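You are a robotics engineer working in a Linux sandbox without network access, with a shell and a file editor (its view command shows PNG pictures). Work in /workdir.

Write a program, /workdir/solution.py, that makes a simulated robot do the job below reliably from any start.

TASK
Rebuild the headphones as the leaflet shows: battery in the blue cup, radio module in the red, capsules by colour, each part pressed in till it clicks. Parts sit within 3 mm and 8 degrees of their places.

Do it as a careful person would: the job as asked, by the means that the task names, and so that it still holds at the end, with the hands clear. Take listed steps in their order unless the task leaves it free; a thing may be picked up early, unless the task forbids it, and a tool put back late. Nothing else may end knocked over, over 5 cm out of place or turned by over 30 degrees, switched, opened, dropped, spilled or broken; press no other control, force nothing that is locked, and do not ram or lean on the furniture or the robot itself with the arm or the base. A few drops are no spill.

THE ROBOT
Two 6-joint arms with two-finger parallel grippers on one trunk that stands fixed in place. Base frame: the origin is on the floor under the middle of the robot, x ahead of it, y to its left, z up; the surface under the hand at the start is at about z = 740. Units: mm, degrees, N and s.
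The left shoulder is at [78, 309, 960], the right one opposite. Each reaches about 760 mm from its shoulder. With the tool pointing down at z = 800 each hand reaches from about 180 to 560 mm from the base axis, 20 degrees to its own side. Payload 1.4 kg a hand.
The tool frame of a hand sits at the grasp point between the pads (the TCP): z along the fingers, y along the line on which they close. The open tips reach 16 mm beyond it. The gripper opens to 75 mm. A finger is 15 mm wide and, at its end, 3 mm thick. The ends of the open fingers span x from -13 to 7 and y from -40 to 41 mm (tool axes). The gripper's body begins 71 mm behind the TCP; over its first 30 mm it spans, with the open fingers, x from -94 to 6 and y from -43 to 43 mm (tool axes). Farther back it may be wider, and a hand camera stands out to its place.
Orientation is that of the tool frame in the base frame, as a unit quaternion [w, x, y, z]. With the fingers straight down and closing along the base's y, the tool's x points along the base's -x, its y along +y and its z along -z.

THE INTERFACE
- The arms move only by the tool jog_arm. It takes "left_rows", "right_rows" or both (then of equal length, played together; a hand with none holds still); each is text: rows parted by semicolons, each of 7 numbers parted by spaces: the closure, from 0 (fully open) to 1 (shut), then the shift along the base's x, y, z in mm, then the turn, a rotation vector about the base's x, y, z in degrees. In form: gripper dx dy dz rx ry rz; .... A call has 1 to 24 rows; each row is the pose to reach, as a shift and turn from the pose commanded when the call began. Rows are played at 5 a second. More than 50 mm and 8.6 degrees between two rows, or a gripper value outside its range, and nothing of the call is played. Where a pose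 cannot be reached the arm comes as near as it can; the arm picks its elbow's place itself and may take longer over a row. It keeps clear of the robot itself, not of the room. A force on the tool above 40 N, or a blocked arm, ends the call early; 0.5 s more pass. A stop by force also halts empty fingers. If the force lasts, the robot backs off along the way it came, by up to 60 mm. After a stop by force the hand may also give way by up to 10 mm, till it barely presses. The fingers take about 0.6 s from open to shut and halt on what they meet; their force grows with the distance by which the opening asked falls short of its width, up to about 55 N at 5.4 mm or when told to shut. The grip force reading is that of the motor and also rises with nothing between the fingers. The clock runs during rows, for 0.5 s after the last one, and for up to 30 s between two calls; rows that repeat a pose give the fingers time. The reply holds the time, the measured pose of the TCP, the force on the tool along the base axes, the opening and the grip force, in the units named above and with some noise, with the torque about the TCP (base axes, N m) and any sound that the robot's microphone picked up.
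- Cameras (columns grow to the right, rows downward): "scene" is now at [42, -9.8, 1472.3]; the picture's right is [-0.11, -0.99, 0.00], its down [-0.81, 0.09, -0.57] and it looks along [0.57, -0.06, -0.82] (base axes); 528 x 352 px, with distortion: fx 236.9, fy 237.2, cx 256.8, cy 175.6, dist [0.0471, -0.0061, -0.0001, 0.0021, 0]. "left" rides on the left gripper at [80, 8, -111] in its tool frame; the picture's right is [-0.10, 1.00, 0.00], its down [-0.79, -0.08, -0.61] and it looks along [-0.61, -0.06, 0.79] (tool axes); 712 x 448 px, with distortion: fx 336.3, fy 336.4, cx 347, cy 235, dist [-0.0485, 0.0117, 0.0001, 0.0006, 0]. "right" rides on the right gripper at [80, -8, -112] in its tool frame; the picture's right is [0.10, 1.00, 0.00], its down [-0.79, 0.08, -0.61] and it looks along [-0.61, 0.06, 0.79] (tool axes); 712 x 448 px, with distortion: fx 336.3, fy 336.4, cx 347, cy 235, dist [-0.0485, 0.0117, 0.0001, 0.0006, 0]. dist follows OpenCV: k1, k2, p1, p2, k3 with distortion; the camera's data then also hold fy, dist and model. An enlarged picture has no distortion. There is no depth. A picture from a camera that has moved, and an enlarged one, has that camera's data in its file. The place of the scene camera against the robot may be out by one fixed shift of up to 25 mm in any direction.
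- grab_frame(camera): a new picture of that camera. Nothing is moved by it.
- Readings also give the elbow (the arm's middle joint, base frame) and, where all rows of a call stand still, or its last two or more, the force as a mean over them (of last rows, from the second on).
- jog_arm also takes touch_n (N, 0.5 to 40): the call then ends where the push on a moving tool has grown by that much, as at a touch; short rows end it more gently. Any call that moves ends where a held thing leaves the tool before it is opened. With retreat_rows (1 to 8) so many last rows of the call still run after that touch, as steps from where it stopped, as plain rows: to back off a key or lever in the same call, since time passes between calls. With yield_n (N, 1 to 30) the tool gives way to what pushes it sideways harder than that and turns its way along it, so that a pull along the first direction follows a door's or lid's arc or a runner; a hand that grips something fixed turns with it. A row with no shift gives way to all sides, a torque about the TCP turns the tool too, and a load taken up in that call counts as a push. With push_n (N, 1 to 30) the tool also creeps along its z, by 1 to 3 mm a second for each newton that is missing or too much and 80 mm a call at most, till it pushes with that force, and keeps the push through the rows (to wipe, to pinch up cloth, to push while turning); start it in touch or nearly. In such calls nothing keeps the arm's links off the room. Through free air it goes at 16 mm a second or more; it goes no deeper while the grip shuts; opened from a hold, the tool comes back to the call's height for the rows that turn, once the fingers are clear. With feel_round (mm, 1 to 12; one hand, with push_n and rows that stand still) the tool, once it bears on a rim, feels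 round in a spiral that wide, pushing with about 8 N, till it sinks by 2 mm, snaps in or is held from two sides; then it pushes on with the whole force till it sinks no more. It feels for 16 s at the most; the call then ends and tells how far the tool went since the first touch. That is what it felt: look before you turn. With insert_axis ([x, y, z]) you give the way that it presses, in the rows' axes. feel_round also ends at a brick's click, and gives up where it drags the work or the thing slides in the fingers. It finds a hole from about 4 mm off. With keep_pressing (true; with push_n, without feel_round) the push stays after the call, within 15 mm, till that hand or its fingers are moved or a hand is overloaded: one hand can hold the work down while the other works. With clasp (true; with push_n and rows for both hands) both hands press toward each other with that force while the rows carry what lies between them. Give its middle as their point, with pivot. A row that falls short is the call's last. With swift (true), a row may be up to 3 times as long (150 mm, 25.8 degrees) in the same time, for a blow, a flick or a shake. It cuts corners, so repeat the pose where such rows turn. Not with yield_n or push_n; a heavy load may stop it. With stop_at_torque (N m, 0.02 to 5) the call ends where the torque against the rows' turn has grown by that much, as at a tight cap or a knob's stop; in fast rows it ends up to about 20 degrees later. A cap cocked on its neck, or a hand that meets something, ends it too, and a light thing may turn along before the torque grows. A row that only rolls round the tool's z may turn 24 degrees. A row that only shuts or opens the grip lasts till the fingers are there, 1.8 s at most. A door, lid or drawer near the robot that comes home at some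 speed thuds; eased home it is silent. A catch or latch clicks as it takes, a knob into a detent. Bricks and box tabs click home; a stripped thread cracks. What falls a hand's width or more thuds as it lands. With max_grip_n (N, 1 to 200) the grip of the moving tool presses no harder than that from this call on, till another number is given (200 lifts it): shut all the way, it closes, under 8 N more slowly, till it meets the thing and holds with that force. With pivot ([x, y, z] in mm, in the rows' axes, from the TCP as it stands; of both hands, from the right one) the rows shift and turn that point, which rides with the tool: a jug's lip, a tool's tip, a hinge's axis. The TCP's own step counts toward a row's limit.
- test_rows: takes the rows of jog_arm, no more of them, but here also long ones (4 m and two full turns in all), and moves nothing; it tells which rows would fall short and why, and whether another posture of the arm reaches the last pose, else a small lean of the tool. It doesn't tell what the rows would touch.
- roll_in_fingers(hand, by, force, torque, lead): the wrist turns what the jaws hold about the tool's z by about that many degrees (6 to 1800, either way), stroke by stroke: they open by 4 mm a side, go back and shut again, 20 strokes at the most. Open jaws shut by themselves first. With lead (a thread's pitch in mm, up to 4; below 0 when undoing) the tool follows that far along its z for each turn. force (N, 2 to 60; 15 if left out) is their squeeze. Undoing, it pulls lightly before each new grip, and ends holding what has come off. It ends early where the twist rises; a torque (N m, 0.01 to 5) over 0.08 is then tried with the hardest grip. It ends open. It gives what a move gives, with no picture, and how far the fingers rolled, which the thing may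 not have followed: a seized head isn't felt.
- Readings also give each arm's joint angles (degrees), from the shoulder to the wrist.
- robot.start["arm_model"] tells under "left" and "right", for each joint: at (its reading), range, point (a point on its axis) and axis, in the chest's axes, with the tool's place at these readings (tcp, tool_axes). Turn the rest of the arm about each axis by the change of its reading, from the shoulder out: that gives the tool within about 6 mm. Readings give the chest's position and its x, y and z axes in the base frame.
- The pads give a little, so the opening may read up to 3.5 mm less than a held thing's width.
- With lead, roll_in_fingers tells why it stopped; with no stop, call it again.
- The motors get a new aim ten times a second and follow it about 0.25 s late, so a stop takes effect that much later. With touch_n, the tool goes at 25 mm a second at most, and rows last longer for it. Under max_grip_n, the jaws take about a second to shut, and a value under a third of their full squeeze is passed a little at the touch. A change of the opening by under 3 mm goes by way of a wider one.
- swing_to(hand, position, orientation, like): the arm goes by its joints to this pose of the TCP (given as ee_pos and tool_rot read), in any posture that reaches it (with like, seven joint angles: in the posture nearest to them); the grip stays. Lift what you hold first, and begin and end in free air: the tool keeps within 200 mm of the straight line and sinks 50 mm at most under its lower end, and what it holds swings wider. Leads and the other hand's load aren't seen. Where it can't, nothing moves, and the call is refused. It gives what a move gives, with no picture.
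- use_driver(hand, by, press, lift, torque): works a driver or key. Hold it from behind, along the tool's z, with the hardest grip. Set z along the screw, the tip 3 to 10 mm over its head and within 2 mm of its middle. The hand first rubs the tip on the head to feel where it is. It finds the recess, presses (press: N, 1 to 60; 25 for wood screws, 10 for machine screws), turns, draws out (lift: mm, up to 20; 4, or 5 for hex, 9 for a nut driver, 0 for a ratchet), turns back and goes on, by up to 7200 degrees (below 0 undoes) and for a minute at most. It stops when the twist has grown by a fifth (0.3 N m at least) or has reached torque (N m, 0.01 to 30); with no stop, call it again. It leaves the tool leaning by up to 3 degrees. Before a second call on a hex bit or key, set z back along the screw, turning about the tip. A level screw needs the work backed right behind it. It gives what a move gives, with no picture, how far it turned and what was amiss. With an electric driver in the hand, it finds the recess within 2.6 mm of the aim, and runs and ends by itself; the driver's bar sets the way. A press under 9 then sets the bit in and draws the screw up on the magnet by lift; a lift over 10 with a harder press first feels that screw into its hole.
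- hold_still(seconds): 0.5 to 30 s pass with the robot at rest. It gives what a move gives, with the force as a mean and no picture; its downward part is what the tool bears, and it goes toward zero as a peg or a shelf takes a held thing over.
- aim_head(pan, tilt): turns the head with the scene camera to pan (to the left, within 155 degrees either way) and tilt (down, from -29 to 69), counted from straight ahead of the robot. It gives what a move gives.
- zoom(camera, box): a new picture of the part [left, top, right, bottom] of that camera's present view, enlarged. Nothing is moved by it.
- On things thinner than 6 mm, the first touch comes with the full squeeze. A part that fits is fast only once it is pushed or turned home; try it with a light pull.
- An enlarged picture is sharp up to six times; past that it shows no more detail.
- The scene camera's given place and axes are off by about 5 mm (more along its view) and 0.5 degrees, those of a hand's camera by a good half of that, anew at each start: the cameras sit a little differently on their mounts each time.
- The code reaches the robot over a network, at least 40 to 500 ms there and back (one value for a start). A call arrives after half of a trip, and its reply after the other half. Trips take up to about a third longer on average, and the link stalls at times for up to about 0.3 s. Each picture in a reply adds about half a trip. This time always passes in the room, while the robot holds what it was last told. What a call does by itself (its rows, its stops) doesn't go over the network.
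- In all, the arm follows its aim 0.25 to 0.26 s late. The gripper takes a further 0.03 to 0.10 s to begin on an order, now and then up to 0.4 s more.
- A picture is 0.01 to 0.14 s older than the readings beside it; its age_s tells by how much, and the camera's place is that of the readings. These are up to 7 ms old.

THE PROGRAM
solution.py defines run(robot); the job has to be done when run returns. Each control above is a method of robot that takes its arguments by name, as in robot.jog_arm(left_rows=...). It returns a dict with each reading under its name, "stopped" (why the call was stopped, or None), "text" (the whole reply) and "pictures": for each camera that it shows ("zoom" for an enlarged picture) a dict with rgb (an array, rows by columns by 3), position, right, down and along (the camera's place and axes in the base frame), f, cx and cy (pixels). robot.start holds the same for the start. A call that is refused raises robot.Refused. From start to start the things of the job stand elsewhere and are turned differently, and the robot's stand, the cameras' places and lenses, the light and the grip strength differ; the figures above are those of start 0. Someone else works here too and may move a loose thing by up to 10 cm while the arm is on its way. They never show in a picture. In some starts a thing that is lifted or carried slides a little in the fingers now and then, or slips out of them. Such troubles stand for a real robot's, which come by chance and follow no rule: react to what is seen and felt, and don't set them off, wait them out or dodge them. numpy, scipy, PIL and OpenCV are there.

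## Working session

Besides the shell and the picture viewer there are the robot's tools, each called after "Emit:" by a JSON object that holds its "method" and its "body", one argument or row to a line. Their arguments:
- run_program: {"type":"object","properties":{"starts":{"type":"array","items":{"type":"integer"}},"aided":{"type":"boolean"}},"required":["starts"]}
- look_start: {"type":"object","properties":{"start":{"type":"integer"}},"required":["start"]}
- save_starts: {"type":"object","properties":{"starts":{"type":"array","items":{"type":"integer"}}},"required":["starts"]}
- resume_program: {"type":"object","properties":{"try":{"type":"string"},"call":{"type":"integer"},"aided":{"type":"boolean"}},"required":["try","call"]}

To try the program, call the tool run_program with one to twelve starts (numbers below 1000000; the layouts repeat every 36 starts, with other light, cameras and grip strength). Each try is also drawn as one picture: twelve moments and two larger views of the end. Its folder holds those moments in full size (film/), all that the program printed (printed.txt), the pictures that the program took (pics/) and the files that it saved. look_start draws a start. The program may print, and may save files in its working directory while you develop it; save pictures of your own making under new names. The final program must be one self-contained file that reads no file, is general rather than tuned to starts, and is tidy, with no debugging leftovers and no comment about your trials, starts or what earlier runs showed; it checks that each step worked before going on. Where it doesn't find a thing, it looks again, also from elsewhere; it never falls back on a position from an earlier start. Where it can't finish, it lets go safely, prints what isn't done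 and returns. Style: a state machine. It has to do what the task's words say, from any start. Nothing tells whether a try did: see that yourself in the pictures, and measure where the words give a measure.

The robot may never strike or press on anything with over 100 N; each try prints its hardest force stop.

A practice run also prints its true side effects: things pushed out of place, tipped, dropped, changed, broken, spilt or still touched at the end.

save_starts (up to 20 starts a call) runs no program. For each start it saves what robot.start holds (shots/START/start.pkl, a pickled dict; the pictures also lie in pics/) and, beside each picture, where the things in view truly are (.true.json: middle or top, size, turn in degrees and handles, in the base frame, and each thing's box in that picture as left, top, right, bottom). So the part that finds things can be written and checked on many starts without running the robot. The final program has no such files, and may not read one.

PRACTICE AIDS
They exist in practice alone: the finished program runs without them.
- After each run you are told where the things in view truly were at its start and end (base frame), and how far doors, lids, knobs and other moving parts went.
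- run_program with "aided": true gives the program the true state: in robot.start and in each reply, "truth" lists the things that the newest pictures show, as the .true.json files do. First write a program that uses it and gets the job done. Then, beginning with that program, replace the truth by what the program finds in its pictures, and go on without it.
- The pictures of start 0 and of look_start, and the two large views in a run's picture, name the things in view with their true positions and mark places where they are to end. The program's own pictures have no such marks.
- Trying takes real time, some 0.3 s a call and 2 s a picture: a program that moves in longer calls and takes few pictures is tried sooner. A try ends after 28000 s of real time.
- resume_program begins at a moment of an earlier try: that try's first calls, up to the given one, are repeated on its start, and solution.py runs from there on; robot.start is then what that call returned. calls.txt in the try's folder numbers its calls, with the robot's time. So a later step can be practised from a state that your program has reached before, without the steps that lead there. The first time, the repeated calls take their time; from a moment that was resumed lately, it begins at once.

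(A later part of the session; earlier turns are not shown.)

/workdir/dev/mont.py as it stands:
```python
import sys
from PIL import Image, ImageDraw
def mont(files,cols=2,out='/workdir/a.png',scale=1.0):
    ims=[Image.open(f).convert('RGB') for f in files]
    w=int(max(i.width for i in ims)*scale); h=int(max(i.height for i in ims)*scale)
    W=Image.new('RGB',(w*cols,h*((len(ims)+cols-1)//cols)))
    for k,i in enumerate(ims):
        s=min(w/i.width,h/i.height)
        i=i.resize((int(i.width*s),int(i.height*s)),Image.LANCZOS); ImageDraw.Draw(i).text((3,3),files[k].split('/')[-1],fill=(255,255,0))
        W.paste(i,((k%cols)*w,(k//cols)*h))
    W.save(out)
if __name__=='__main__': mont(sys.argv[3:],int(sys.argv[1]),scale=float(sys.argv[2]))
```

```bash
cd /workdir; python3 dev/brief.py 036 | cut -c1-520 | awk '!/start31/ && !s || 1' | head -70
```

```text
036_start2  [battery r0] [radio mod r0] 
 baffle ri l0 NOTE DROP baffle ring 74 before the seat NOTE travel failed [-12.2 -68.1 -0.1 2. 1. -65.4] RECOVER SCAN NOTE lies [420.0, 67.0, 748.0] tilt 0 #120 search(baffl T) [baffle ri l0] 
 baffle ri r0 NOTE DROP baffle ring 84 before the seat NOTE travel failed [18.5 72.8 1.8 -0. -0.1 -5. ] RECOVER SCAN NOTE lies [378.0, -282.0, 748.0] tilt 0 #170 search(baffl T) [baffle ri r0] [blue caps r10] [red capsu r0] 
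 ear pad l0 NOTE DROP ear pad 20 before the seat RECOVER SCAN NOTE lies [448.0, -18.0, 777.0] tilt 36 #295 search(ear F) NOTE aloft ear pad True 0.99 71 [451. -27.6 767.1 -26.7 24.9 -1.3] cpu 0.8 
 ear pad l0 #309 held(T 0.74 [-1.2, -0.6, -1.9, -0.9, 3.6, 0.2]) NOTE slid [-1.2 -0.6 -1.9 -0.9 3.6 0.2] insert: snap 
 ear pad r0 NOTE DROP ear pad 22 before the seat RECOVER SCAN NOTE lies [455.0, -227.0, 777.0] tilt 36 #350 search(ear F) NOTE aloft ear pad True 0.98 60 [ 457.1 -224.5 765.9 26.8 24. 5. ] cpu 0.8 
 ear pad r19 NOTE slid [-0.1 0.2 -0.8 -1.4 -0.3 0.1] insert: snap APPROACH insert: snap FINISH END real 3319 cpu 23
036_start24  [battery l0] 
 radio mod r26 #84 held(T 0.65 [-0.1, 0.1, -0.0, 0.0, 0.0, -0.3]) insert: snap 
 baffle ri l0 NOTE DROP baffle ring 39 before the seat RECOVER SCAN NOTE lies [541.0, 186.0, 761.0] tilt 22 #125 search(baffl F) NOTE aloft baffle ring True 0.96 153 [536.1 178.8 754.4 -22.1 -3.6 3.7] cpu 0.7 
 baffle ri l0 NOTE slid [ 1.3 -0.5 -0.4 -1.9 -0.6 0. ] insert: snap 
 baffle ri r26 NOTE DROP baffle ring 34 before the seat NOTE travel failed [ 1.7 27.6 0.1 -0.7 -0.4 -14.7] RECOVER SCAN NOTE lies [529.0, -71.0, 765.0] tilt 31 #178 search(baffl F) NOTE aloft baffle ring True 0.95 165 [524. -69.4 759.2 29.2 -11.6 8.6] cpu 0.9 
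 baffle ri r19 NOTE slid [ 0.9 -0.2 -0.1 0.9 0.1 -0.1] insert: snap [blue caps l19] 
 red capsu r26 #261 held(T 0.64 [0.1, -0.1, 0.1, 0.0, -0.2, -0.1]) insert: snap 
 ear pad l-30 [-139. 13. 0. 0. 0. 0.] 
 ear pad l10 NOTE DROP ear pad 25 before the seat RECOVER SCAN NOTE lies [561.0, 168.0, 776.0] tilt 34 #329 search(ear F) #329 search(ear F) #332 search(ear F) #332 search(ear F) #336 search(ear F) NOTE aloft ear pad True 0.80 67 [546.6 157.8 766. -32.5 9.7 0.8] cpu 0.9 
 ear pad l10 NOTE slid [-0.3 -0.1 0.5 -0. -0.4 0.4] insert: snap 
 ear pad r32 NOTE DROP ear pad 53 before the seat RECOVER SCAN NOTE lies [594.0, -88.0, 769.0] tilt 23 #388 search(ear F) #388 search(ear F) #391 search(ear F) #391 search(ear F) #398 search(ear F) #398 search(ear F) #404 search(ear F) NOTE aloft ear pad True 0.86 80 [580.2 -88.5 756.5 18.6 12.3 6. ] cpu 1.1 
 ear pad r32 NOTE slid [ 1. 0. -0.6 0.2 0.5 0.1] insert: snap 
 frame r32 [ -46. -164. 0. 0. -0. 98.] APPROACH insert: snap FINISH END real 3052 cpu 37
036_start26  [battery l0] [radio mod r0] 
 baffle ri l0 NOTE DROP baffle ring 87 before the seat NOTE travel failed [ 11.3 -51.8 -0.3 -0.2 -0.3 -10.8] RECOVER SCAN NOTE lies [396.0, 146.0, 748.0] tilt 0 #127 search(baffl T) [baffle ri l0] 
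 baffle ri r0 NOTE DROP baffle ring 89 before the seat NOTE travel failed [-9.2 61.4 0.9 0.5 -0. 9.5] RECOVER SCAN NOTE lies [428.0, -184.0, 748.0] tilt 0 #178 search(baffl T) [baffle ri r0] [blue caps l0] [red capsu r0] 
 ear pad l0 NOTE DROP ear pad 33 before the seat RECOVER SCAN NOTE lies [453.0, 97.0, 779.0] tilt 41 #299 search(ear F) NOTE aloft ear pad True 0.95 63 [448.3 89.6 770.4 -33.9 23.8 -2.2] cpu 0.6 
 ear pad l10 NOTE slid [-0.3 0.3 0.2 -0.9 0.1 0.7] insert: o snap 
 ear pad r0 NOTE DROP ear pad 61 before the seat NOTE travel failed [-20.1 22.6 6.3 0.1 -0.3 6.5] RECOVER SCAN NOTE lies [471.0, -137.0, 753.0] tilt 0 #353 search(ear F) #353 search(ear T) 
 ear pad r0 #364 held(T 0.64 [-4.0, 0.6, -0.5, -0.3, 0.1, 1.7]) insert: snap 
 frame r19 [-85. 23. 0. 0. -0. 49.] APPROACH insert: snap FINISH END real 3077 cpu 27
036_start28 
 battery l32 insert: o o o snap [radio mod l10] 
 baffle ri l32 NOTE DROP baffle ring 44 before the seat NOTE travel failed [ 21.9 -21.3 0.1 -0.6 0.9 -13.9] RECOVER SCAN NOTE lies [543.0, 124.0, 761.0] tilt 23 #145 search(baffl F) NOTE aloft baffle ring True 0.98 167 [550.9 125.6 754.1 -15.2 -17.6 -8.8] cpu 0.9 
 baffle ri l26 NOTE slid [ 0.8 0.1 -0.9 0.1 0.3 0.2] insert: snap 
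 baffle ri r26 NOTE DROP baffle ring 28 before the seat RECOVER SCAN NOTE lies [494.0, -13.0, 762.0] tilt 23 #202 search(baffl F) #202 search(baffl F) #205 search(baffl F) NOTE aloft baffle ring True 0.96 126 [497.7 -8.8 753.8 12.3 19.9 19.7] cpu 0.6 
 baffle ri r32 
 baffle ri r32 NOTE slid [-0. 0.5 -0.1 -1.3 -0.3 0.8] insert: snap [blue caps l32] 
 red capsu l26 insert: o snap 
 ear pad l32 NOTE DROP ear pad 78 before the seat NOTE travel failed [-10.4 -62.1 1.8 -0.9 0.2 -25.5] RECOVER SCAN NOTE lies [586.0, 166.0, 753.0] tilt 0 #349 search(ear F) #349 search(ear T) [ear pad l32] 
 ear pad r26 NOTE DROP ear pad 95 before the seat NOTE travel failed [-26.9 51. 1.5 0.2 0.1 9.4] RECOVER SCAN NOTE lies [537.0, -22.0, 753.0] tilt 0 #402 search(ear F) #402 search(ear F) #405 search(ear F) #405 search(ear T) 
 ear pad r26 #420 held(T 0.63 [-0.3, -0.2, -0.1, 0.2, 0.0, -0.6]) insert: snap APPROACH insert: snap FINISH END real 3165 cpu 31
036_start31  [battery l0] [radio mod r10] 
 baffle ri l0 NOTE DROP baffle ring 58 before the seat NOTE travel failed [-15.8 -51.7 0.8 -0.4 -0.6 40.3] RECOVER SCAN NOTE lies [456.0, 144.0, 762.0] tilt 23 #124 search(baffl F) NOTE aloft baffle ring True 0.98 167 [453.7 144.2 754.8 -23.1 -1.8 9.4] cpu 0.7 
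 baffle ri l0 NOTE slid [-1. -0.7 0. -1. -0.4 0.3] insert: snap 
 baffle ri r0 NOTE DROP baffle ring 25 before the seat RECOVER SCAN NOTE lies [464.0, -108.0, 766.0] tilt 32 #176 search(baffl F) NOTE aloft baffle ring True 0.99 161 [462.7 -98.6 759.7 32.6 1. 4.7] cpu 0.6 
 baffle ri r0 NOTE slid [-1.5 -0.1 0.1 -0. 1.6 -0.4] insert: snap [blue caps l0] [red capsu r0] 
 ear pad l0 NOTE DROP ear pad 69 before the seat NOTE travel failed [-34.9 -32.2 4.9 -0. -1.1 0.4] RECOVER SCAN NOTE lies [534.0, 138.0, 753.0] tilt 0 #304 search(ear F) #304 search(ear F) #307 search(ear F) #307 search(ear F) #310 search(ear F) #310 search(ear T) [ear pad l0] 
 ear pad r26 NOTE DROP ear pad 36 before the seat RECOVER SCAN NOTE lies [464.0, 71.0, 788.0] tilt 0 #363 search(ear F) #363 search(ear F) #366 search(ear F) #366 search(ear F) #371 search(ear F) #371 search(ear F) #376 search(ear F) #376 search(ear F) #382 search(ear F) #382 search(ear F) #388 search(ear F) #388 search(ear F) #393 search(ear F) #393 search(ear F) #396 search(ear F) #396 search(ear F) #399 search(ear F) #399 search(ear F) #402 search(ear F) #402 search(ear F) #405 search(ear F) #405 search(ear F) #
 ear pad r0 #452 held(T 0.52 [-3.4, 0.1, -1.0, -1.0, -0.5, 1.4]) insert: o o o o WITHDRAW insert: o o o o WITHDRAW PUT_BACK SET_DOWN 
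 ear pad r0 #539 held(T 0.47 [-4.1, -0.1, -1.2, 1.1, -0.3, -2.2]) insert: o o o o WITHDRAW insert: o o o o WITHDRAW PUT_BACK SET_DOWN 
 ear pad r10 #625 held(T 0.51 [-4.6, 0.4, -0.7, -0.8, -0.6, 2.0]) insert: o o o o WITHDRAW insert: o o o o WITHDRAW PUT_BACK SET_DOWN 
 ear pad r10 #716 held(T 0.56 [-2.8, 0.3, -0.9, 0.9, -0.7, -1.4]) insert: o o o o WITHDRAW insert: o o o o WITHDRAW PUT_BACK SET_DOWN 
 ear pad r0 #810 held(T 0.58 [-3.3, 0.1, -0.7, 0.7, -0.1, -1.6]) insert: o o o o WITHDRAW insert: o o o o WITHDRAW PUT_BACK SET_DOWN 
 ear pad r0 #902 held(T 0.51 [-5.9, 0.3, -1.0, -1.0, -0.2, 2.7]) insert: o o o o WITHDRAW insert: o o o o WITHDRAW PUT_BACK SET_DOWN 
 ear pad r10 #992 held(T 0.65 [-1.1, 0.5, -1.7, -1.7, -1.3, 0.9]) insert: o o o o WITHDRAW #1024 held(T 0.62 [-0.4, 0.6, -1.9, -2.3, 1.0, 0.9]) NOTE slid [-0.4 0.6 -1.9 -2.3 1. 0.9] insert: o o o o WITHDRAW PUT_BACK SET_DOWN 
 ear pad r10 #1081 held(T 0.58 [-1.7, 0.1, -0.6, 0.7, -0.6, -0.8]) insert: o o o o WITHDRAW insert: o o o o WITHDRAW PUT_BACK SET_DOWN 
 ear pad r19 #1180 held(T 0.65 [-3.3, 0.5, -1.4, -1.5, -1.2, 1.9]) insert: o o o o WITHDRAW insert: o o o o WITHDRAW PUT_BACK SET_DOWN 
 ear pad r19 #1272 held(T 0.62 [-2.0, -0.0, -1.3, 1.4, -1.5, -1.2]) insert: o o o o WITHDRAW insert: o o o o WITHDRAW PUT_BACK SET_DOWN 
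 ear pad r0 #1371 held(F 0.37 [0.0, 0.0, 0.0, 0.0, 0.0, 0.0]) insert: o o o o WITHDRAW insert: o o o o WITHDRAW PUT_BACK SET_DOWN 
 ear pad r19 #1457 held(T 0.65 [-1.4, -0.1, -0.6, 0.8, -0.4, -1.0]) insert: o o o o WITHDRAW #1490 held(T 0.64 [-0.6, -0.5, -3.1, 2.2, 0.5, -0.7]) NOTE slid [-0.6 -0.5 -3.1 2.2 0.5 -0.7] insert: o o o o WITHDRAW PUT_BACK SET_DOWN 
 ear pad r19 #1549 held(T 0.63 [-2.2, 0.4, -1.3, -1.2, -1.1, 1.3]) insert: o o o o WITHDRAW #1583 held(T 0.64 [-0.0, 0.6, -2.3, -2.4, 1.7, 0.9]) NOTE slid [-0. 0.6 -2.3 -2.4 1.7 0.9] insert: o o o o WITHDRAW PUT_BACK SET_DOWN 
 ear pad r26 #1640 held(T 0.66 [-1.0, 0.0, -0.2, 0.3, -0.4, -0.5]) insert: o o o o WITHDRAW #1673 held(T 0.67 [0.0, 0.1, -2.2, 1.2, -0.3, 0.4]) NOTE slid [ 0. 0.1 -2.2 1.2 -0.3 0.4] insert: o o o o WITHDRAW PUT_BACK SET_DOWN 
 ear pad r0 #1729 held(F 0.32 [0.0, 0.0, 0.0, 0.0, 0.0, 0.0]) insert: o o o o WITHDRAW insert: o o o o WITHDRAW PUT_BACK SET_DOWN 
 ear pad r0 #1821 held(F 0.38 [0.0, 0.0, 0.0, 0.0, 0.0, 0.0]) insert: o o o o WITHDRAW insert: o o o o WITHDRAW PUT_BACK SET_DOWN 
 ear pad r10 #1914 held(T 0.56 [-1.0, 0.2, -0.8, -0.8, -0.6, 0.6]) insert: o o o o WITHDRAW insert: o o o o WITHDRAW PUT_BACK SET_DOWN GIVE_UP END real 9954 cpu 74
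036_start33  [battery l0] [radio mod l10] 
 baffle ri l0 NOTE DROP baffle ring 81 before the seat NOTE travel failed [ 1.2 -59.6 1.7 -0.9 -0.2 -3.6] RECOVER SCAN NOTE lies [428.0, 265.0, 748.0] tilt 0 #118 search(baffl T) [baffle ri l0] 
 baffle ri r10 NOTE DROP baffle ring 89 before the seat NOTE travel failed [ -9.9 85.5 8.1 -2. -2.2 -107.1] RECOVER SCAN NOTE lies [406.0, -87.0, 748.0] tilt 0 #171 search(baffl T) [baffle ri r10] [blue caps l0] [red capsu l10] 
 ear pad l10 NOTE DROP ear pad 64 before the seat NOTE travel failed [-39.7 -35.6 7.1 -0.4 -0.2 -33.4] RECOVER SCAN NOTE lies [508.0, 222.0, 753.0] tilt 0 #291 search(ear F) #291 search(ear T) [ear pad l0] 
 ear pad r10 NOTE DROP ear pad 39 before the seat NOTE travel failed [-18.3 18.5 10.2 0.5 -1.1 0.9] RECOVER SCAN NOTE lies [486.0, -29.0, 773.0] tilt 30 #346 search(ear F) NOTE aloft ear pad True 1.00 72 [482.2 -23. 761.9 26.5 14.9 13.6] cpu 0.8 
 ear pad r10 NOTE slid [-0.1 -0.1 -0.8 -0.4 0.2 0.4] insert: snap 
 frame l19 [-3. 88. 0. -0. 0. 70.] APPROACH insert: snap FINISH END real 2745 cpu 28
```

```bash
cd /workdir; O=runs/036_start31/ov; ls $O | awk -F. '$1>350 && $1<470' | tr '\n' ' '; python3 dev/mont.py 3 0.75 $O/0363.jpg $O/0366.jpg $(ls $O/04[3-5]*.jpg | tail -5) $(ls $O/046*.jpg | head -2); grep -n "aloft\|search" runs/036_start31/log.txt | sed -n '14,24p;60,72p' | cut -c1-170
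```

```text
0351.jpg 0356.jpg 0363.jpg 0366.jpg 0371.jpg 0376.jpg 0382.jpg 0388.jpg 0393.jpg 0396.jpg 0399.jpg 0402.jpg 0405.jpg 0412.jpg 0418.jpg 0421.jpg 0425.jpg 0428.jpg 0431.jpg 0434.jpg 0444.jpg 0447.jpg 0452.jpg 0456.jpg 0460.jpg 312:    NOTE aloft baffle ring True 0.99 161 [462.7 -98.6 759.7  32.6   1.    4.7] cpu 0.6
532:    search ear pad False at [495.5 108.7 740. ] 5.9 cpu 0.1
533:    aloft ear pad False 0.75 57 [532.4 143.6 739.3   0.5  -1.1  -0.2] cpu 0.8
534:    search ear pad False at [495.5 108.7 740. ] 5.9 cpu 0.0
538:    search ear pad False at [495.5 108.7 740. ] 5.9 cpu 0.1
539:    aloft ear pad False 0.55 48 [540.6 150.2 727.1   1.8  -3.9  -1.4] cpu 0.6
540:    search ear pad False at [495.5 108.7 740. ] 5.9 cpu 0.0
544:    search ear pad False at [495.5 108.7 740. ] 5.9 cpu 0.0
545:    aloft ear pad False 0.75 74 [531.7 142.4 739.9  -0.1  -0.2  -1.4] cpu 0.6
546:    search ear pad True at [531.6 142.6 740. ] 7.6 cpu 0.0
638:    search ear pad False at [455.9 -50.3 740. ] 9.6 cpu 0.0
736:    search ear pad False at [455.9 -50.3 740. ] 9.6 cpu 0.1
737:    aloft ear pad False 0.51 32 [270.4 119.3 775.5  41.1  31.4  -3. ] cpu 1.4
738:    search ear pad False at [455.9 -50.3 740. ] 9.6 cpu 0.1
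742:    search ear pad False at [455.9 -50.3 740. ] 9.6 cpu 0.1
743:    aloft ear pad False 0.49 22 [791.7 146.1 743.5   5.2   6.3   0.9] cpu 1.3
744:    search ear pad False at [455.9 -50.3 740. ] 9.6 cpu 0.1
749:    search ear pad False at [455.9 -50.3 740. ] 9.6 cpu 0.0
750:    aloft ear pad False 0.55 16 [425.7 141.3 792.8  19.3   8.9   2.8] cpu 1.0
751:    search ear pad False at [455.9 -50.3 740. ] 9.6 cpu 0.0
755:    search ear pad False at [455.9 -50.3 740. ] 9.6 cpu 0.0
756:    aloft ear pad False 0.40 18 [585.5 201.3 784.9   0.9  38.3   0.7] cpu 0.5
757:    search ear pad False at [455.9 -50.3 740. ] 9.6 cpu 0.0
761:    search ear pad False at [455.9 -50.3 740. ] 9.6 cpu 0.1
```

View /workdir/a.png

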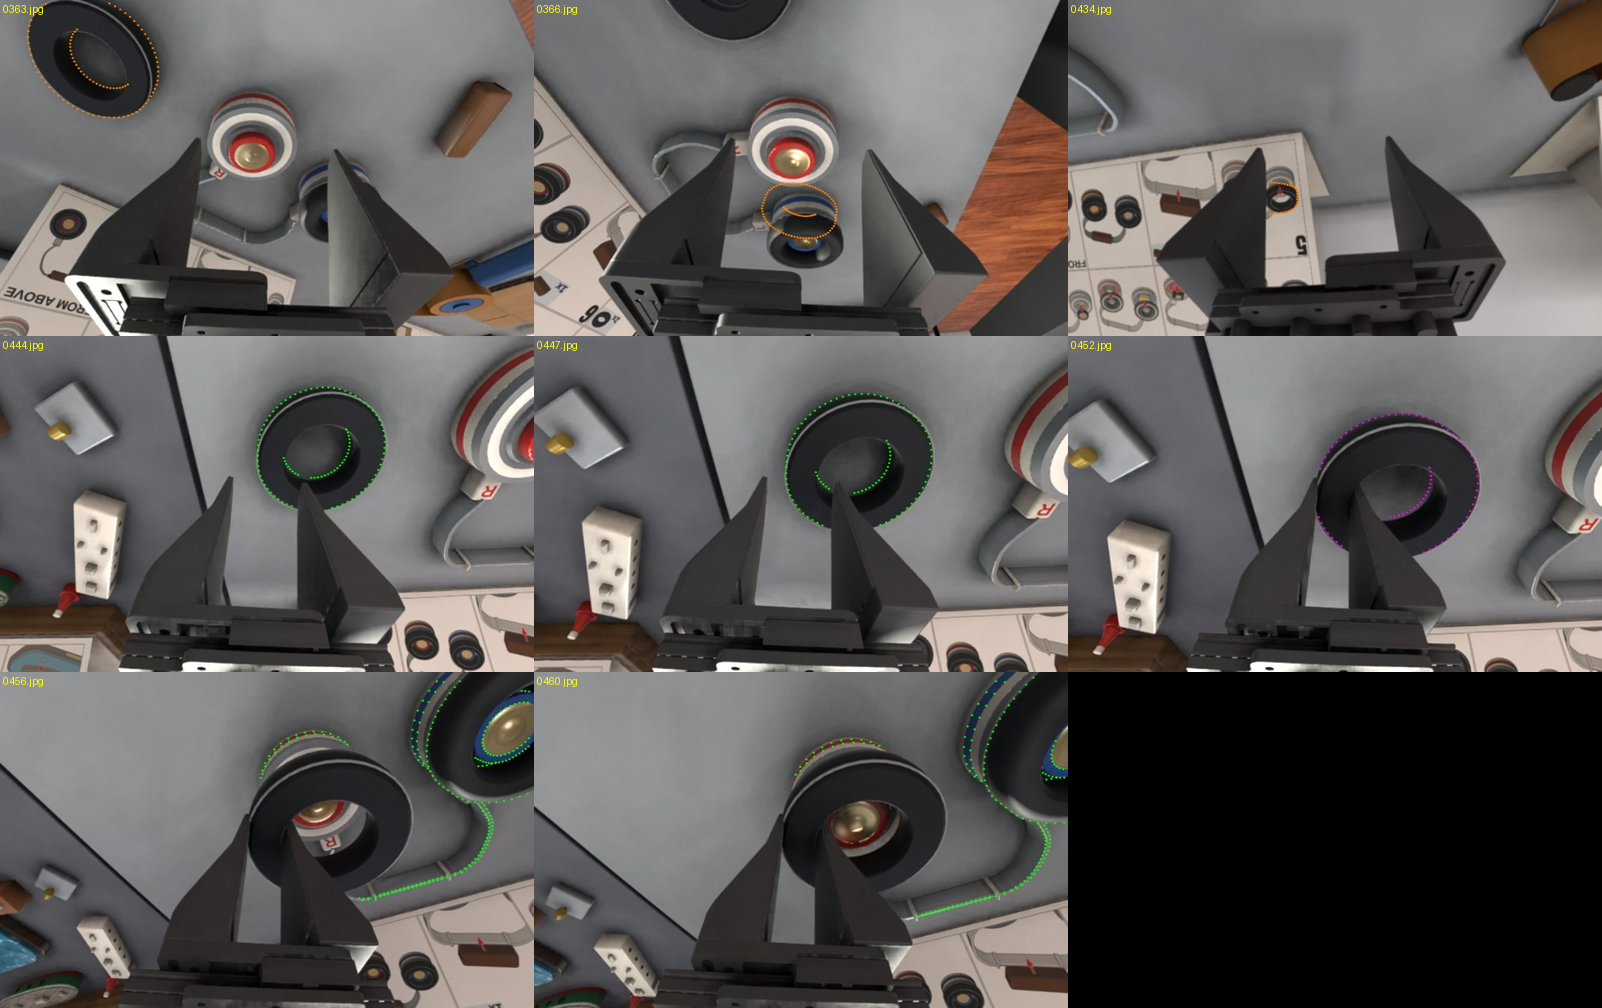

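```bash
cd /workdir; ls; cp -r src src_bak8; wc -l src/*.py; awk 'length>120 {print FILENAME": "FNR}' src/*.py; cat src/g_job.py
```

```text
__pycache__
a.png
b.png
dev
fallback1.py
final_candidate1.py
pics
runs
shots
solution.py
src
src_bak1
src_bak2
src_bak3
src_bak4
src_bak5
src_bak6
src_bak7
start0
  106 src/a_head.py
  110 src/b_shapes.py
  270 src/c_vision.py
  355 src/d_arm.py
  386 src/e_things.py
  263 src/f_plan.py
  406 src/g_job.py
 1896 total
src/e_things.py: 316
src/f_plan.py: 256


# ---------------------------------------------------------------------------- the job

VANTAGE = pose((45, 0, -105))
GRIPPED = np.array([1.5, 0.7, 0.5, 0.7, 0.7, 1.5])
SLID = np.array([3.0, 0.7, 3.0, 2.0, 3.0, 2.0])
TOUCHED = np.array([2.0, 2.0, 0, 0, 0, 1.5])
SET_DOWN = np.array([6, 6, 0.05, 0.05, 0.05, 6])
RELEASE_PLAY = 14.0
PLANS_PER_STEP, SCANS_PER_STEP = 20, 4
MOVES_PER_GRIP, PRESSES_PER_GRIP = 16, 2


class Job:
    """The state machine. Each state is a method that returns the next state, or None at the end."""

    def __init__(self, robot):
        self.link, self.belief = Link(robot), Belief()
        self.head = Head(self.link, self.belief)
        self.arms = {side: Arm(self.link, side, self.belief) for side in SIDES}
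        self.world = World(self.belief)
        self.planner = Planner(self.world)
        self.steps = [step for stage in STAGES for step in stage]
        self.arm = self.move = self.held = self.gripped = self.imprint = self.target = None
        self.plans = self.scans = self.moves = self.presses = self.clicks_before = 0
        self.surveyed = False

    # ------------------------------------------------------------------------ helpers

    def use(self, side):
        """Makes one arm the working one, with the other out of the way."""
        for arm in self.arms.values():
            if arm.side != side:
                arm.park()
        self.arm = self.arms[side]

    def survey(self):
        for arm in self.arms.values():
            arm.park()
        self.world.survey(self.head, self.head.shoot())

    def view(self, point, sides=tuple(SIDES), yaws=None, turn=0, detail=None):
        """Takes a hand's picture of a point on the table, along one of the yaws or turn off the arm's line."""
        options = []
        for side in sides:
            line_of_arm = np.degrees(np.arctan2(*(point - shoulder(side))[1::-1]))
            for yaw, pitch, back in product(yaws or [line_of_arm + turn], (5, 15, 25), (0, 40, 80, 120)):
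                tool = tool_pose(point, yaw, pitch) @ VANTAGE @ pose((back, 0, 0))
                tool[2, 3] = max(tool[2, 3], TABLE + 100)
                options.append((reach_costs(side, tool) + pitch / 25 + back / 40, side, tool))
        cost, side, tool = min(options, key=lambda option: option[0])
        if not np.isfinite(cost):
            return None
        self.use(side)
        self.arm.closure = 0.0
        self.arm.travel(tool)
        return self.arm.shoot(detail)

    def missing(self):
        """A thing to look for before going on, or None. One that is not needed yet gets a single scan."""
        frame, parts, kind = self.world.frame, self.world.parts, self.steps[0].kind
        lost = [thing for thing in [frame] + parts if not thing.found]
        at_hand = any(part.found and part.kind is kind for part in parts)
        needed = [thing for thing in lost if thing is frame or thing.kind is kind and not at_hand]
        return next(iter(needed if needed or self.scans else lost), None)

    def see_held(self, shot, spreads):
        """Finds how the part sits in the fingers, within spreads of where it sat. Returns how well it shows."""
        shape, expected = self.move.thing.kind.shape, inverse(self.arm.mount) @ self.held
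        axes = in_axes(self.held) @ carried(self.held[:3, 3] - (0, 0, TIP - 5))
        spread = axes @ np.diag(spreads ** 2) @ axes.T
        steps = self.world.random.multivariate_normal(np.zeros(6), spread, 20 if spreads is SLID else 0)
        starts = [expected] + [expected @ pose(step[:3], step[3:]) for step in steps]
        fit = shot.best_fit(shape, starts, 3 * spreads[0], expected, spread)
        if fit.good(0.45, 12):
            self.held = self.arm.mount @ fit.pose
        self.imprint = Imprint(shot, shape, inverse(self.arm.mount) @ self.held)
        return fit.share

    def sits_well(self, shot):
        """Whether the part has stayed in the fingers, or slid only a little. Hides what is behind it."""
        if not self.imprint.is_in(shot) and self.see_held(shot, SLID) < 0.55:
            return False
        shot.covers.append(apply(inverse(self.arm.mount) @ self.held, self.move.thing.kind.hull()))
        slide = twist(self.held @ inverse(self.gripped))
        return norm(slide[:3]) < 5 and norm(slide[3:]) < 7

    def holding(self):
        return -5 < self.arm.opening - self.move.width < 4

    def clicked(self):
        return self.move.step is not None and self.link.clicks > self.clicks_before

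    def destination(self, frame):
        """The tool's pose that puts the held part at its goal, with the frame at this pose."""
        move = self.move
        goal = frame @ move.goal if move.step else move.goal
        if not move.thing.kind.period:
            goal = goal @ pose(turn=(0, 0, -yaw_of(inverse(move.hold @ self.held))))
        return goal @ inverse(self.held)

    def let_go(self):
        """Opens the fingers, still bearing down a little, and takes them straight up."""
        arm = self.arm
        if arm.lag > 14:
            arm.shift((0, 0, arm.lag - 12, 0, 0, 0), 8)
        arm.set_opening(max(arm.opening, min(self.move.opening, self.move.width + RELEASE_PLAY)))
        arm.go(raised(arm.tool, HOVER), 10)
        self.held = None

    def press_down(self):
        """Lowers the tool to its target, feels round if it is held up, and presses till the part clicks."""
        arm, spirals = self.arm, [3.5, 5.5, 7.5, 9.0]
        self.belief.loosen(self.world.frame.slots, TOUCHED)
        for _ in range(40):
            rest = gap(arm.tool, self.target)
            held_up = arm.lag > (10 if rest[2] < -0.5 else 18)
            if self.clicked() or rest[2] > 8 or arm.lag > (26 if spirals or rest[2] > -2.5 else FREE_LAG):
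                break
            if held_up and spirals:
                moved = arm.shift([*rest[:2], 0, 0, 0, 0]) and (self.clicked() or arm.stir(spirals.pop(0)))
            else:
                moved = arm.shift([*(0.6 * rest[:2] * (arm.lag < 6)), -max(2, arm.lag / 4), 0, 0, 0])
            if not moved:
                break

    def foot_height(self, tool):
        """How far the lowest point of the held part is over the table, with the tool at this pose."""
        return apply(tool @ self.held, self.move.thing.kind.hull())[:, 2].min() - TABLE

    def fail(self, tool):
        """Makes the planner avoid this pose of the working hand."""
        self.planner.failures[self.arm.side].append(tool)

    # ------------------------------------------------------------------------ states: finding

    def set_up(self):
        """Finds the things with the scene camera."""
        for pan, tilt in ((0, 57), (20, 50), (-20, 50)):
            self.link.call("aim_head", pan=pan, tilt=tilt)
            self.survey()
            if self.world.frame.found:
                self.world.mark_ground()
                return self.calibrate
        return self.give_up

    def calibrate(self):
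        """Each hand looks at the frame from three sides, which shows the errors of its arm."""
        world = self.world
        for side in SIDES:
            measured = False
            for turn in (0, 45, -45):
                shot = self.view(apply(world.frame.pose, (0, 40, 15)), [side], turn=turn)
                if shot:
                    measured = measured or self.arm.measure_mount(shot)
                    world.confirm(self.arm, shot, world.frame)
                    world.glance(self.arm, shot, world.frame)
        return self.plan

    def plan(self):
        if not self.steps:
            return self.finish
        self.plans += 1
        if self.plans > PLANS_PER_STEP or self.scans > SCANS_PER_STEP:
            return self.give_up
        if self.missing():
            return self.scan if self.surveyed else self.hunt
        if self.steps[0].kind is CUSHION and not self.world.parts[0].oriented:
            return self.find_slot
        self.world.mark_ground()
        self.move = self.planner.next_move(self.steps)
        if not self.move:
            self.planner.forget_failures()
        return self.approach if self.move else self.hunt

    def hunt(self):
        """Looks over the whole table with the scene camera."""
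        self.survey()
        self.surveyed = True
        return self.plan

    def scan(self):
        """Looks for the missing thing with the hands' cameras: where it was last, then all over the table."""
        world, thing = self.world, self.missing()
        last = thing.pose[:2, 3]
        grid = np.array(list(product(range(280, 760, 130), range(-260, 261, 130))), float)
        grid = grid[depth_in(world.ground, grid) > -30]
        self.surveyed, self.scans = False, self.scans + 1
        for spot, turn in [(last, 0), (last, 45)] + [(spot, 0) for spot in grid[np.argsort(norm(grid - last))]]:
            shot = self.view(np.append(spot, TABLE + 15), turn=turn)
            if shot and world.seek(self.arm, shot, thing, spot):
                break
        return self.plan

    def find_slot(self):
        """Looks at an end of the cushion to learn on which side its slot lies."""
        cushion = self.world.parts[0]
        middle, yaw = apply(cushion.pose, (0, 0, 13)), yaw_of(cushion.pose)
        shot = self.view(middle, yaws=[yaw + turn for turn in (0, 180, 20, -20, 160, -160)], detail=middle)
        if shot and self.world.look(self.arm, shot, cushion):
            self.world.orient(self.arm, shot, cushion)
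        return self.plan

    # ------------------------------------------------------------------------ states: taking

    def approach(self):
        """Brings the open hand over the thing, and from there just over its top."""
        move, thing = self.move, self.move.thing
        self.use(move.side)
        arm, planned = self.arm, thing.pose
        arm.closure = 1 - move.opening / FULL_OPENING
        if not arm.travel(raised(planned @ move.hold, HOVER)):
            self.fail(planned @ move.hold)
            return self.plan
        for low in (True, False):
            shot = arm.shoot()
            if not self.world.look(arm, shot, thing):
                self.fail(planned @ move.hold)
                return self.plan
            self.surveyed = False
            moved = gap(planned, thing.pose)
            if self.world.look_around(arm, shot, thing) or norm(moved[:2]) > 15 or abs(moved[5]) > 10:
                return self.plan
            if low:
                arm.go(raised(thing.pose @ move.hold, 23))
        return self.grasp

    def grasp(self):
        """Lowers the fingers round the thing, or into it, and shuts them."""
        arm, move = self.arm, self.move
        self.target = grip = move.thing.pose @ move.hold
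        self.moves, self.presses, self.clicks_before = 0, 0, self.link.clicks
        rest = arm.settle(grip)
        if norm(rest[:2]) < 4 and abs(rest[2]) < 5 or not move.width and norm(rest[:3]) < 10:
            arm.set_opening(0)
            if self.holding():
                self.held = inverse(move.hold)
                self.held[[0, 2], 3] = (inverse(arm.tool) @ move.thing.pose)[[0, 2], 3]
                if not self.clicked():
                    return self.drag if move.thing is self.world.frame or not move.width else self.lift
        if self.clicked():
            return self.release
        self.fail(grip)
        self.let_go()
        return self.plan

    def drag(self):
        """Slides the thing over the table."""
        arm, move, world = self.arm, self.move, self.world
        middle = pose((0, 56, 0))
        path = between(move.thing.pose @ middle, move.goal @ middle) @ inverse(middle)
        touched = min(world.done, key=lambda step: norm(step.seat[:3, 3] - move.hold[:3, 3]), default=None)
        arm.play([arm.reading_for(raised(place @ move.hold, -2 if move.width else 0)) for place in path], (8, 2.5))
        move.thing.put(level(arm.tool @ self.held), SET_DOWN)
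        self.let_go()
        if self.link.clicks < self.clicks_before and touched:
            world.part_from(touched)
            self.steps.insert(0, touched)
        return self.review

    def review(self):
        """Looks where the thing that was let go has come to lie."""
        self.world.look(self.arm, self.arm.shoot(), self.move.thing)
        return self.plan

    def lift(self):
        """Lifts the part a little, and looks how it sits in the fingers."""
        self.move.thing.found = False
        self.arm.go(raised(self.arm.tool, 20), 6)
        if not self.holding():
            return self.recover
        share = self.see_held(self.arm.shoot(), SLID if self.move.thing.aloft else GRIPPED)
        self.gripped = self.held
        return self.carry if share > 0.3 else self.put_back

    def carry(self):
        """Takes the part over its goal, just clear of the others."""
        self.moves += 1
        if self.moves > MOVES_PER_GRIP + 5:
            return self.give_up
        height = self.world.obstacles()[:, 3].max(initial=TABLE + self.world.frame.kind.height) + 20 - TABLE
        self.target = self.destination(self.world.frame.pose)
        rise = height - self.foot_height(self.target)
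        arrived = self.arm.travel(raised(self.target, min(rise, HOVER)), self.target[2, 3] + rise)
        if not self.holding():
            return self.recover
        if not arrived:
            return self.put_back
        return self.align if self.move.step else self.set_down

    # ------------------------------------------------------------------------ states: placing

    def align(self):
        """Brings the part just over its seat, as the hand's camera sees both."""
        arm, world, frame = self.arm, self.world, self.world.frame
        if not self.holding():
            return self.recover
        self.moves += 1
        shot = arm.shoot()
        if self.moves > MOVES_PER_GRIP or not (self.sits_well(shot) and world.look(arm, shot, frame)):
            return self.put_back
        self.target = self.destination(arm.tool @ arm.mount @ frame.sighting)
        above = raised(self.target, self.move.thing.kind.entry + 5)
        rest = gap(arm.tool, above)
        if norm(rest[:2]) < 2.5 and abs(rest[2]) < 4 and norm(rest[3:]) < 1.5:
            return self.insert
        if norm(rest[:2]) > 15 or norm(rest[3:]) > 6:
            return self.carry if np.isfinite(reach_costs(arm.side, above)) else self.put_back
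        if norm(rest[:2]) > 5:
            arm.shift(rest * (1, 1, 0, 1, 1, 1), 8)
        elif arm.settle(above, 1.5)[2] < -4 and arm.blocked:
            return self.withdraw
        return self.align

    def insert(self):
        """Presses the part in till it clicks."""
        self.press_down()
        return self.release if self.clicked() else self.withdraw

    def withdraw(self):
        """Lifts a part that has not gone in, to aim it anew."""
        arm = self.arm
        self.presses += 1
        arm.play([arm.read], (8, 3))
        if self.clicked():
            return self.release
        if not self.holding():
            return self.recover
        arm.go(raised(arm.tool, max(self.move.thing.kind.entry + gap(arm.tool, self.target)[2], 0) + 12), 4)
        return self.align if self.presses < PRESSES_PER_GRIP else self.put_back

    def release(self):
        """Presses a part that has clicked a little further, and lets it go."""
        if self.arm.lag < 10:
            self.arm.shift((0, 0, -3, 0, 0, 0))
        self.let_go()
        return self.inspect

    def inspect(self):
        """Checks that the catch has not given again. If it has, the part lies loose on its seat."""
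        world, part = self.world, self.move.thing
        if not self.clicked():
            self.fail(self.target)
            part.put(world.frame.pose @ self.move.goal, ON_SEAT)
            return self.review
        world.join(self.steps.pop(0), part)
        self.plans = self.scans = 0
        self.belief.loosen(world.frame.slots, TOUCHED)
        world.confirm(self.arm, self.arm.shoot(), world.frame)
        return self.plan

    def put_back(self):
        """Gives up this grip, and lays the part on the table to take it anew."""
        if not self.holding():
            return self.recover
        self.fail(self.destination(self.world.frame.pose))
        self.move = self.planner.lay_aside(self.move)
        return self.carry

    def set_down(self):
        """Lowers the part onto the table. If it meets something else, another place is tried."""
        arm = self.arm
        arm.go(raised(arm.tool, 25 - self.foot_height(arm.tool)), 6)
        if arm.lower(self.target[2, 3] - 1.5) > 12 and self.holding():
            return self.put_back
        self.move.thing.put(level(arm.tool @ self.held), SET_DOWN)
        self.let_go()
        return self.review

    def recover(self):
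        """The part has left the fingers, and is looked for under the hand."""
        if self.clicked():
            return self.release
        thing = self.move.thing
        thing.put(level(self.arm.tool @ self.held), ON_TABLE)
        thing.found = thing.oriented = False
        self.let_go()
        self.surveyed = True
        return self.plan

    # ------------------------------------------------------------------------ states: ending

    def finish(self):
        for arm in self.arms.values():
            arm.park()
        print("The headphones are rebuilt.")

    def give_up(self):
        if self.held is not None:
            self.arm.lower(self.arm.tool[2, 3] - self.foot_height(self.arm.tool))
            self.let_go()
        for arm in self.arms.values():
            arm.park()
        print("Not done:", ", ".join(f"{step.kind.name} ({step.cup or 'band'})" for step in self.steps))


def run(robot):
    job = Job(robot)
    state = job.set_up
    while state:
        try:
            state = state()
        except robot.Refused as refusal:
            print("The robot refused a call:", refusal)
            state = None if state == job.give_up else job.give_up
```

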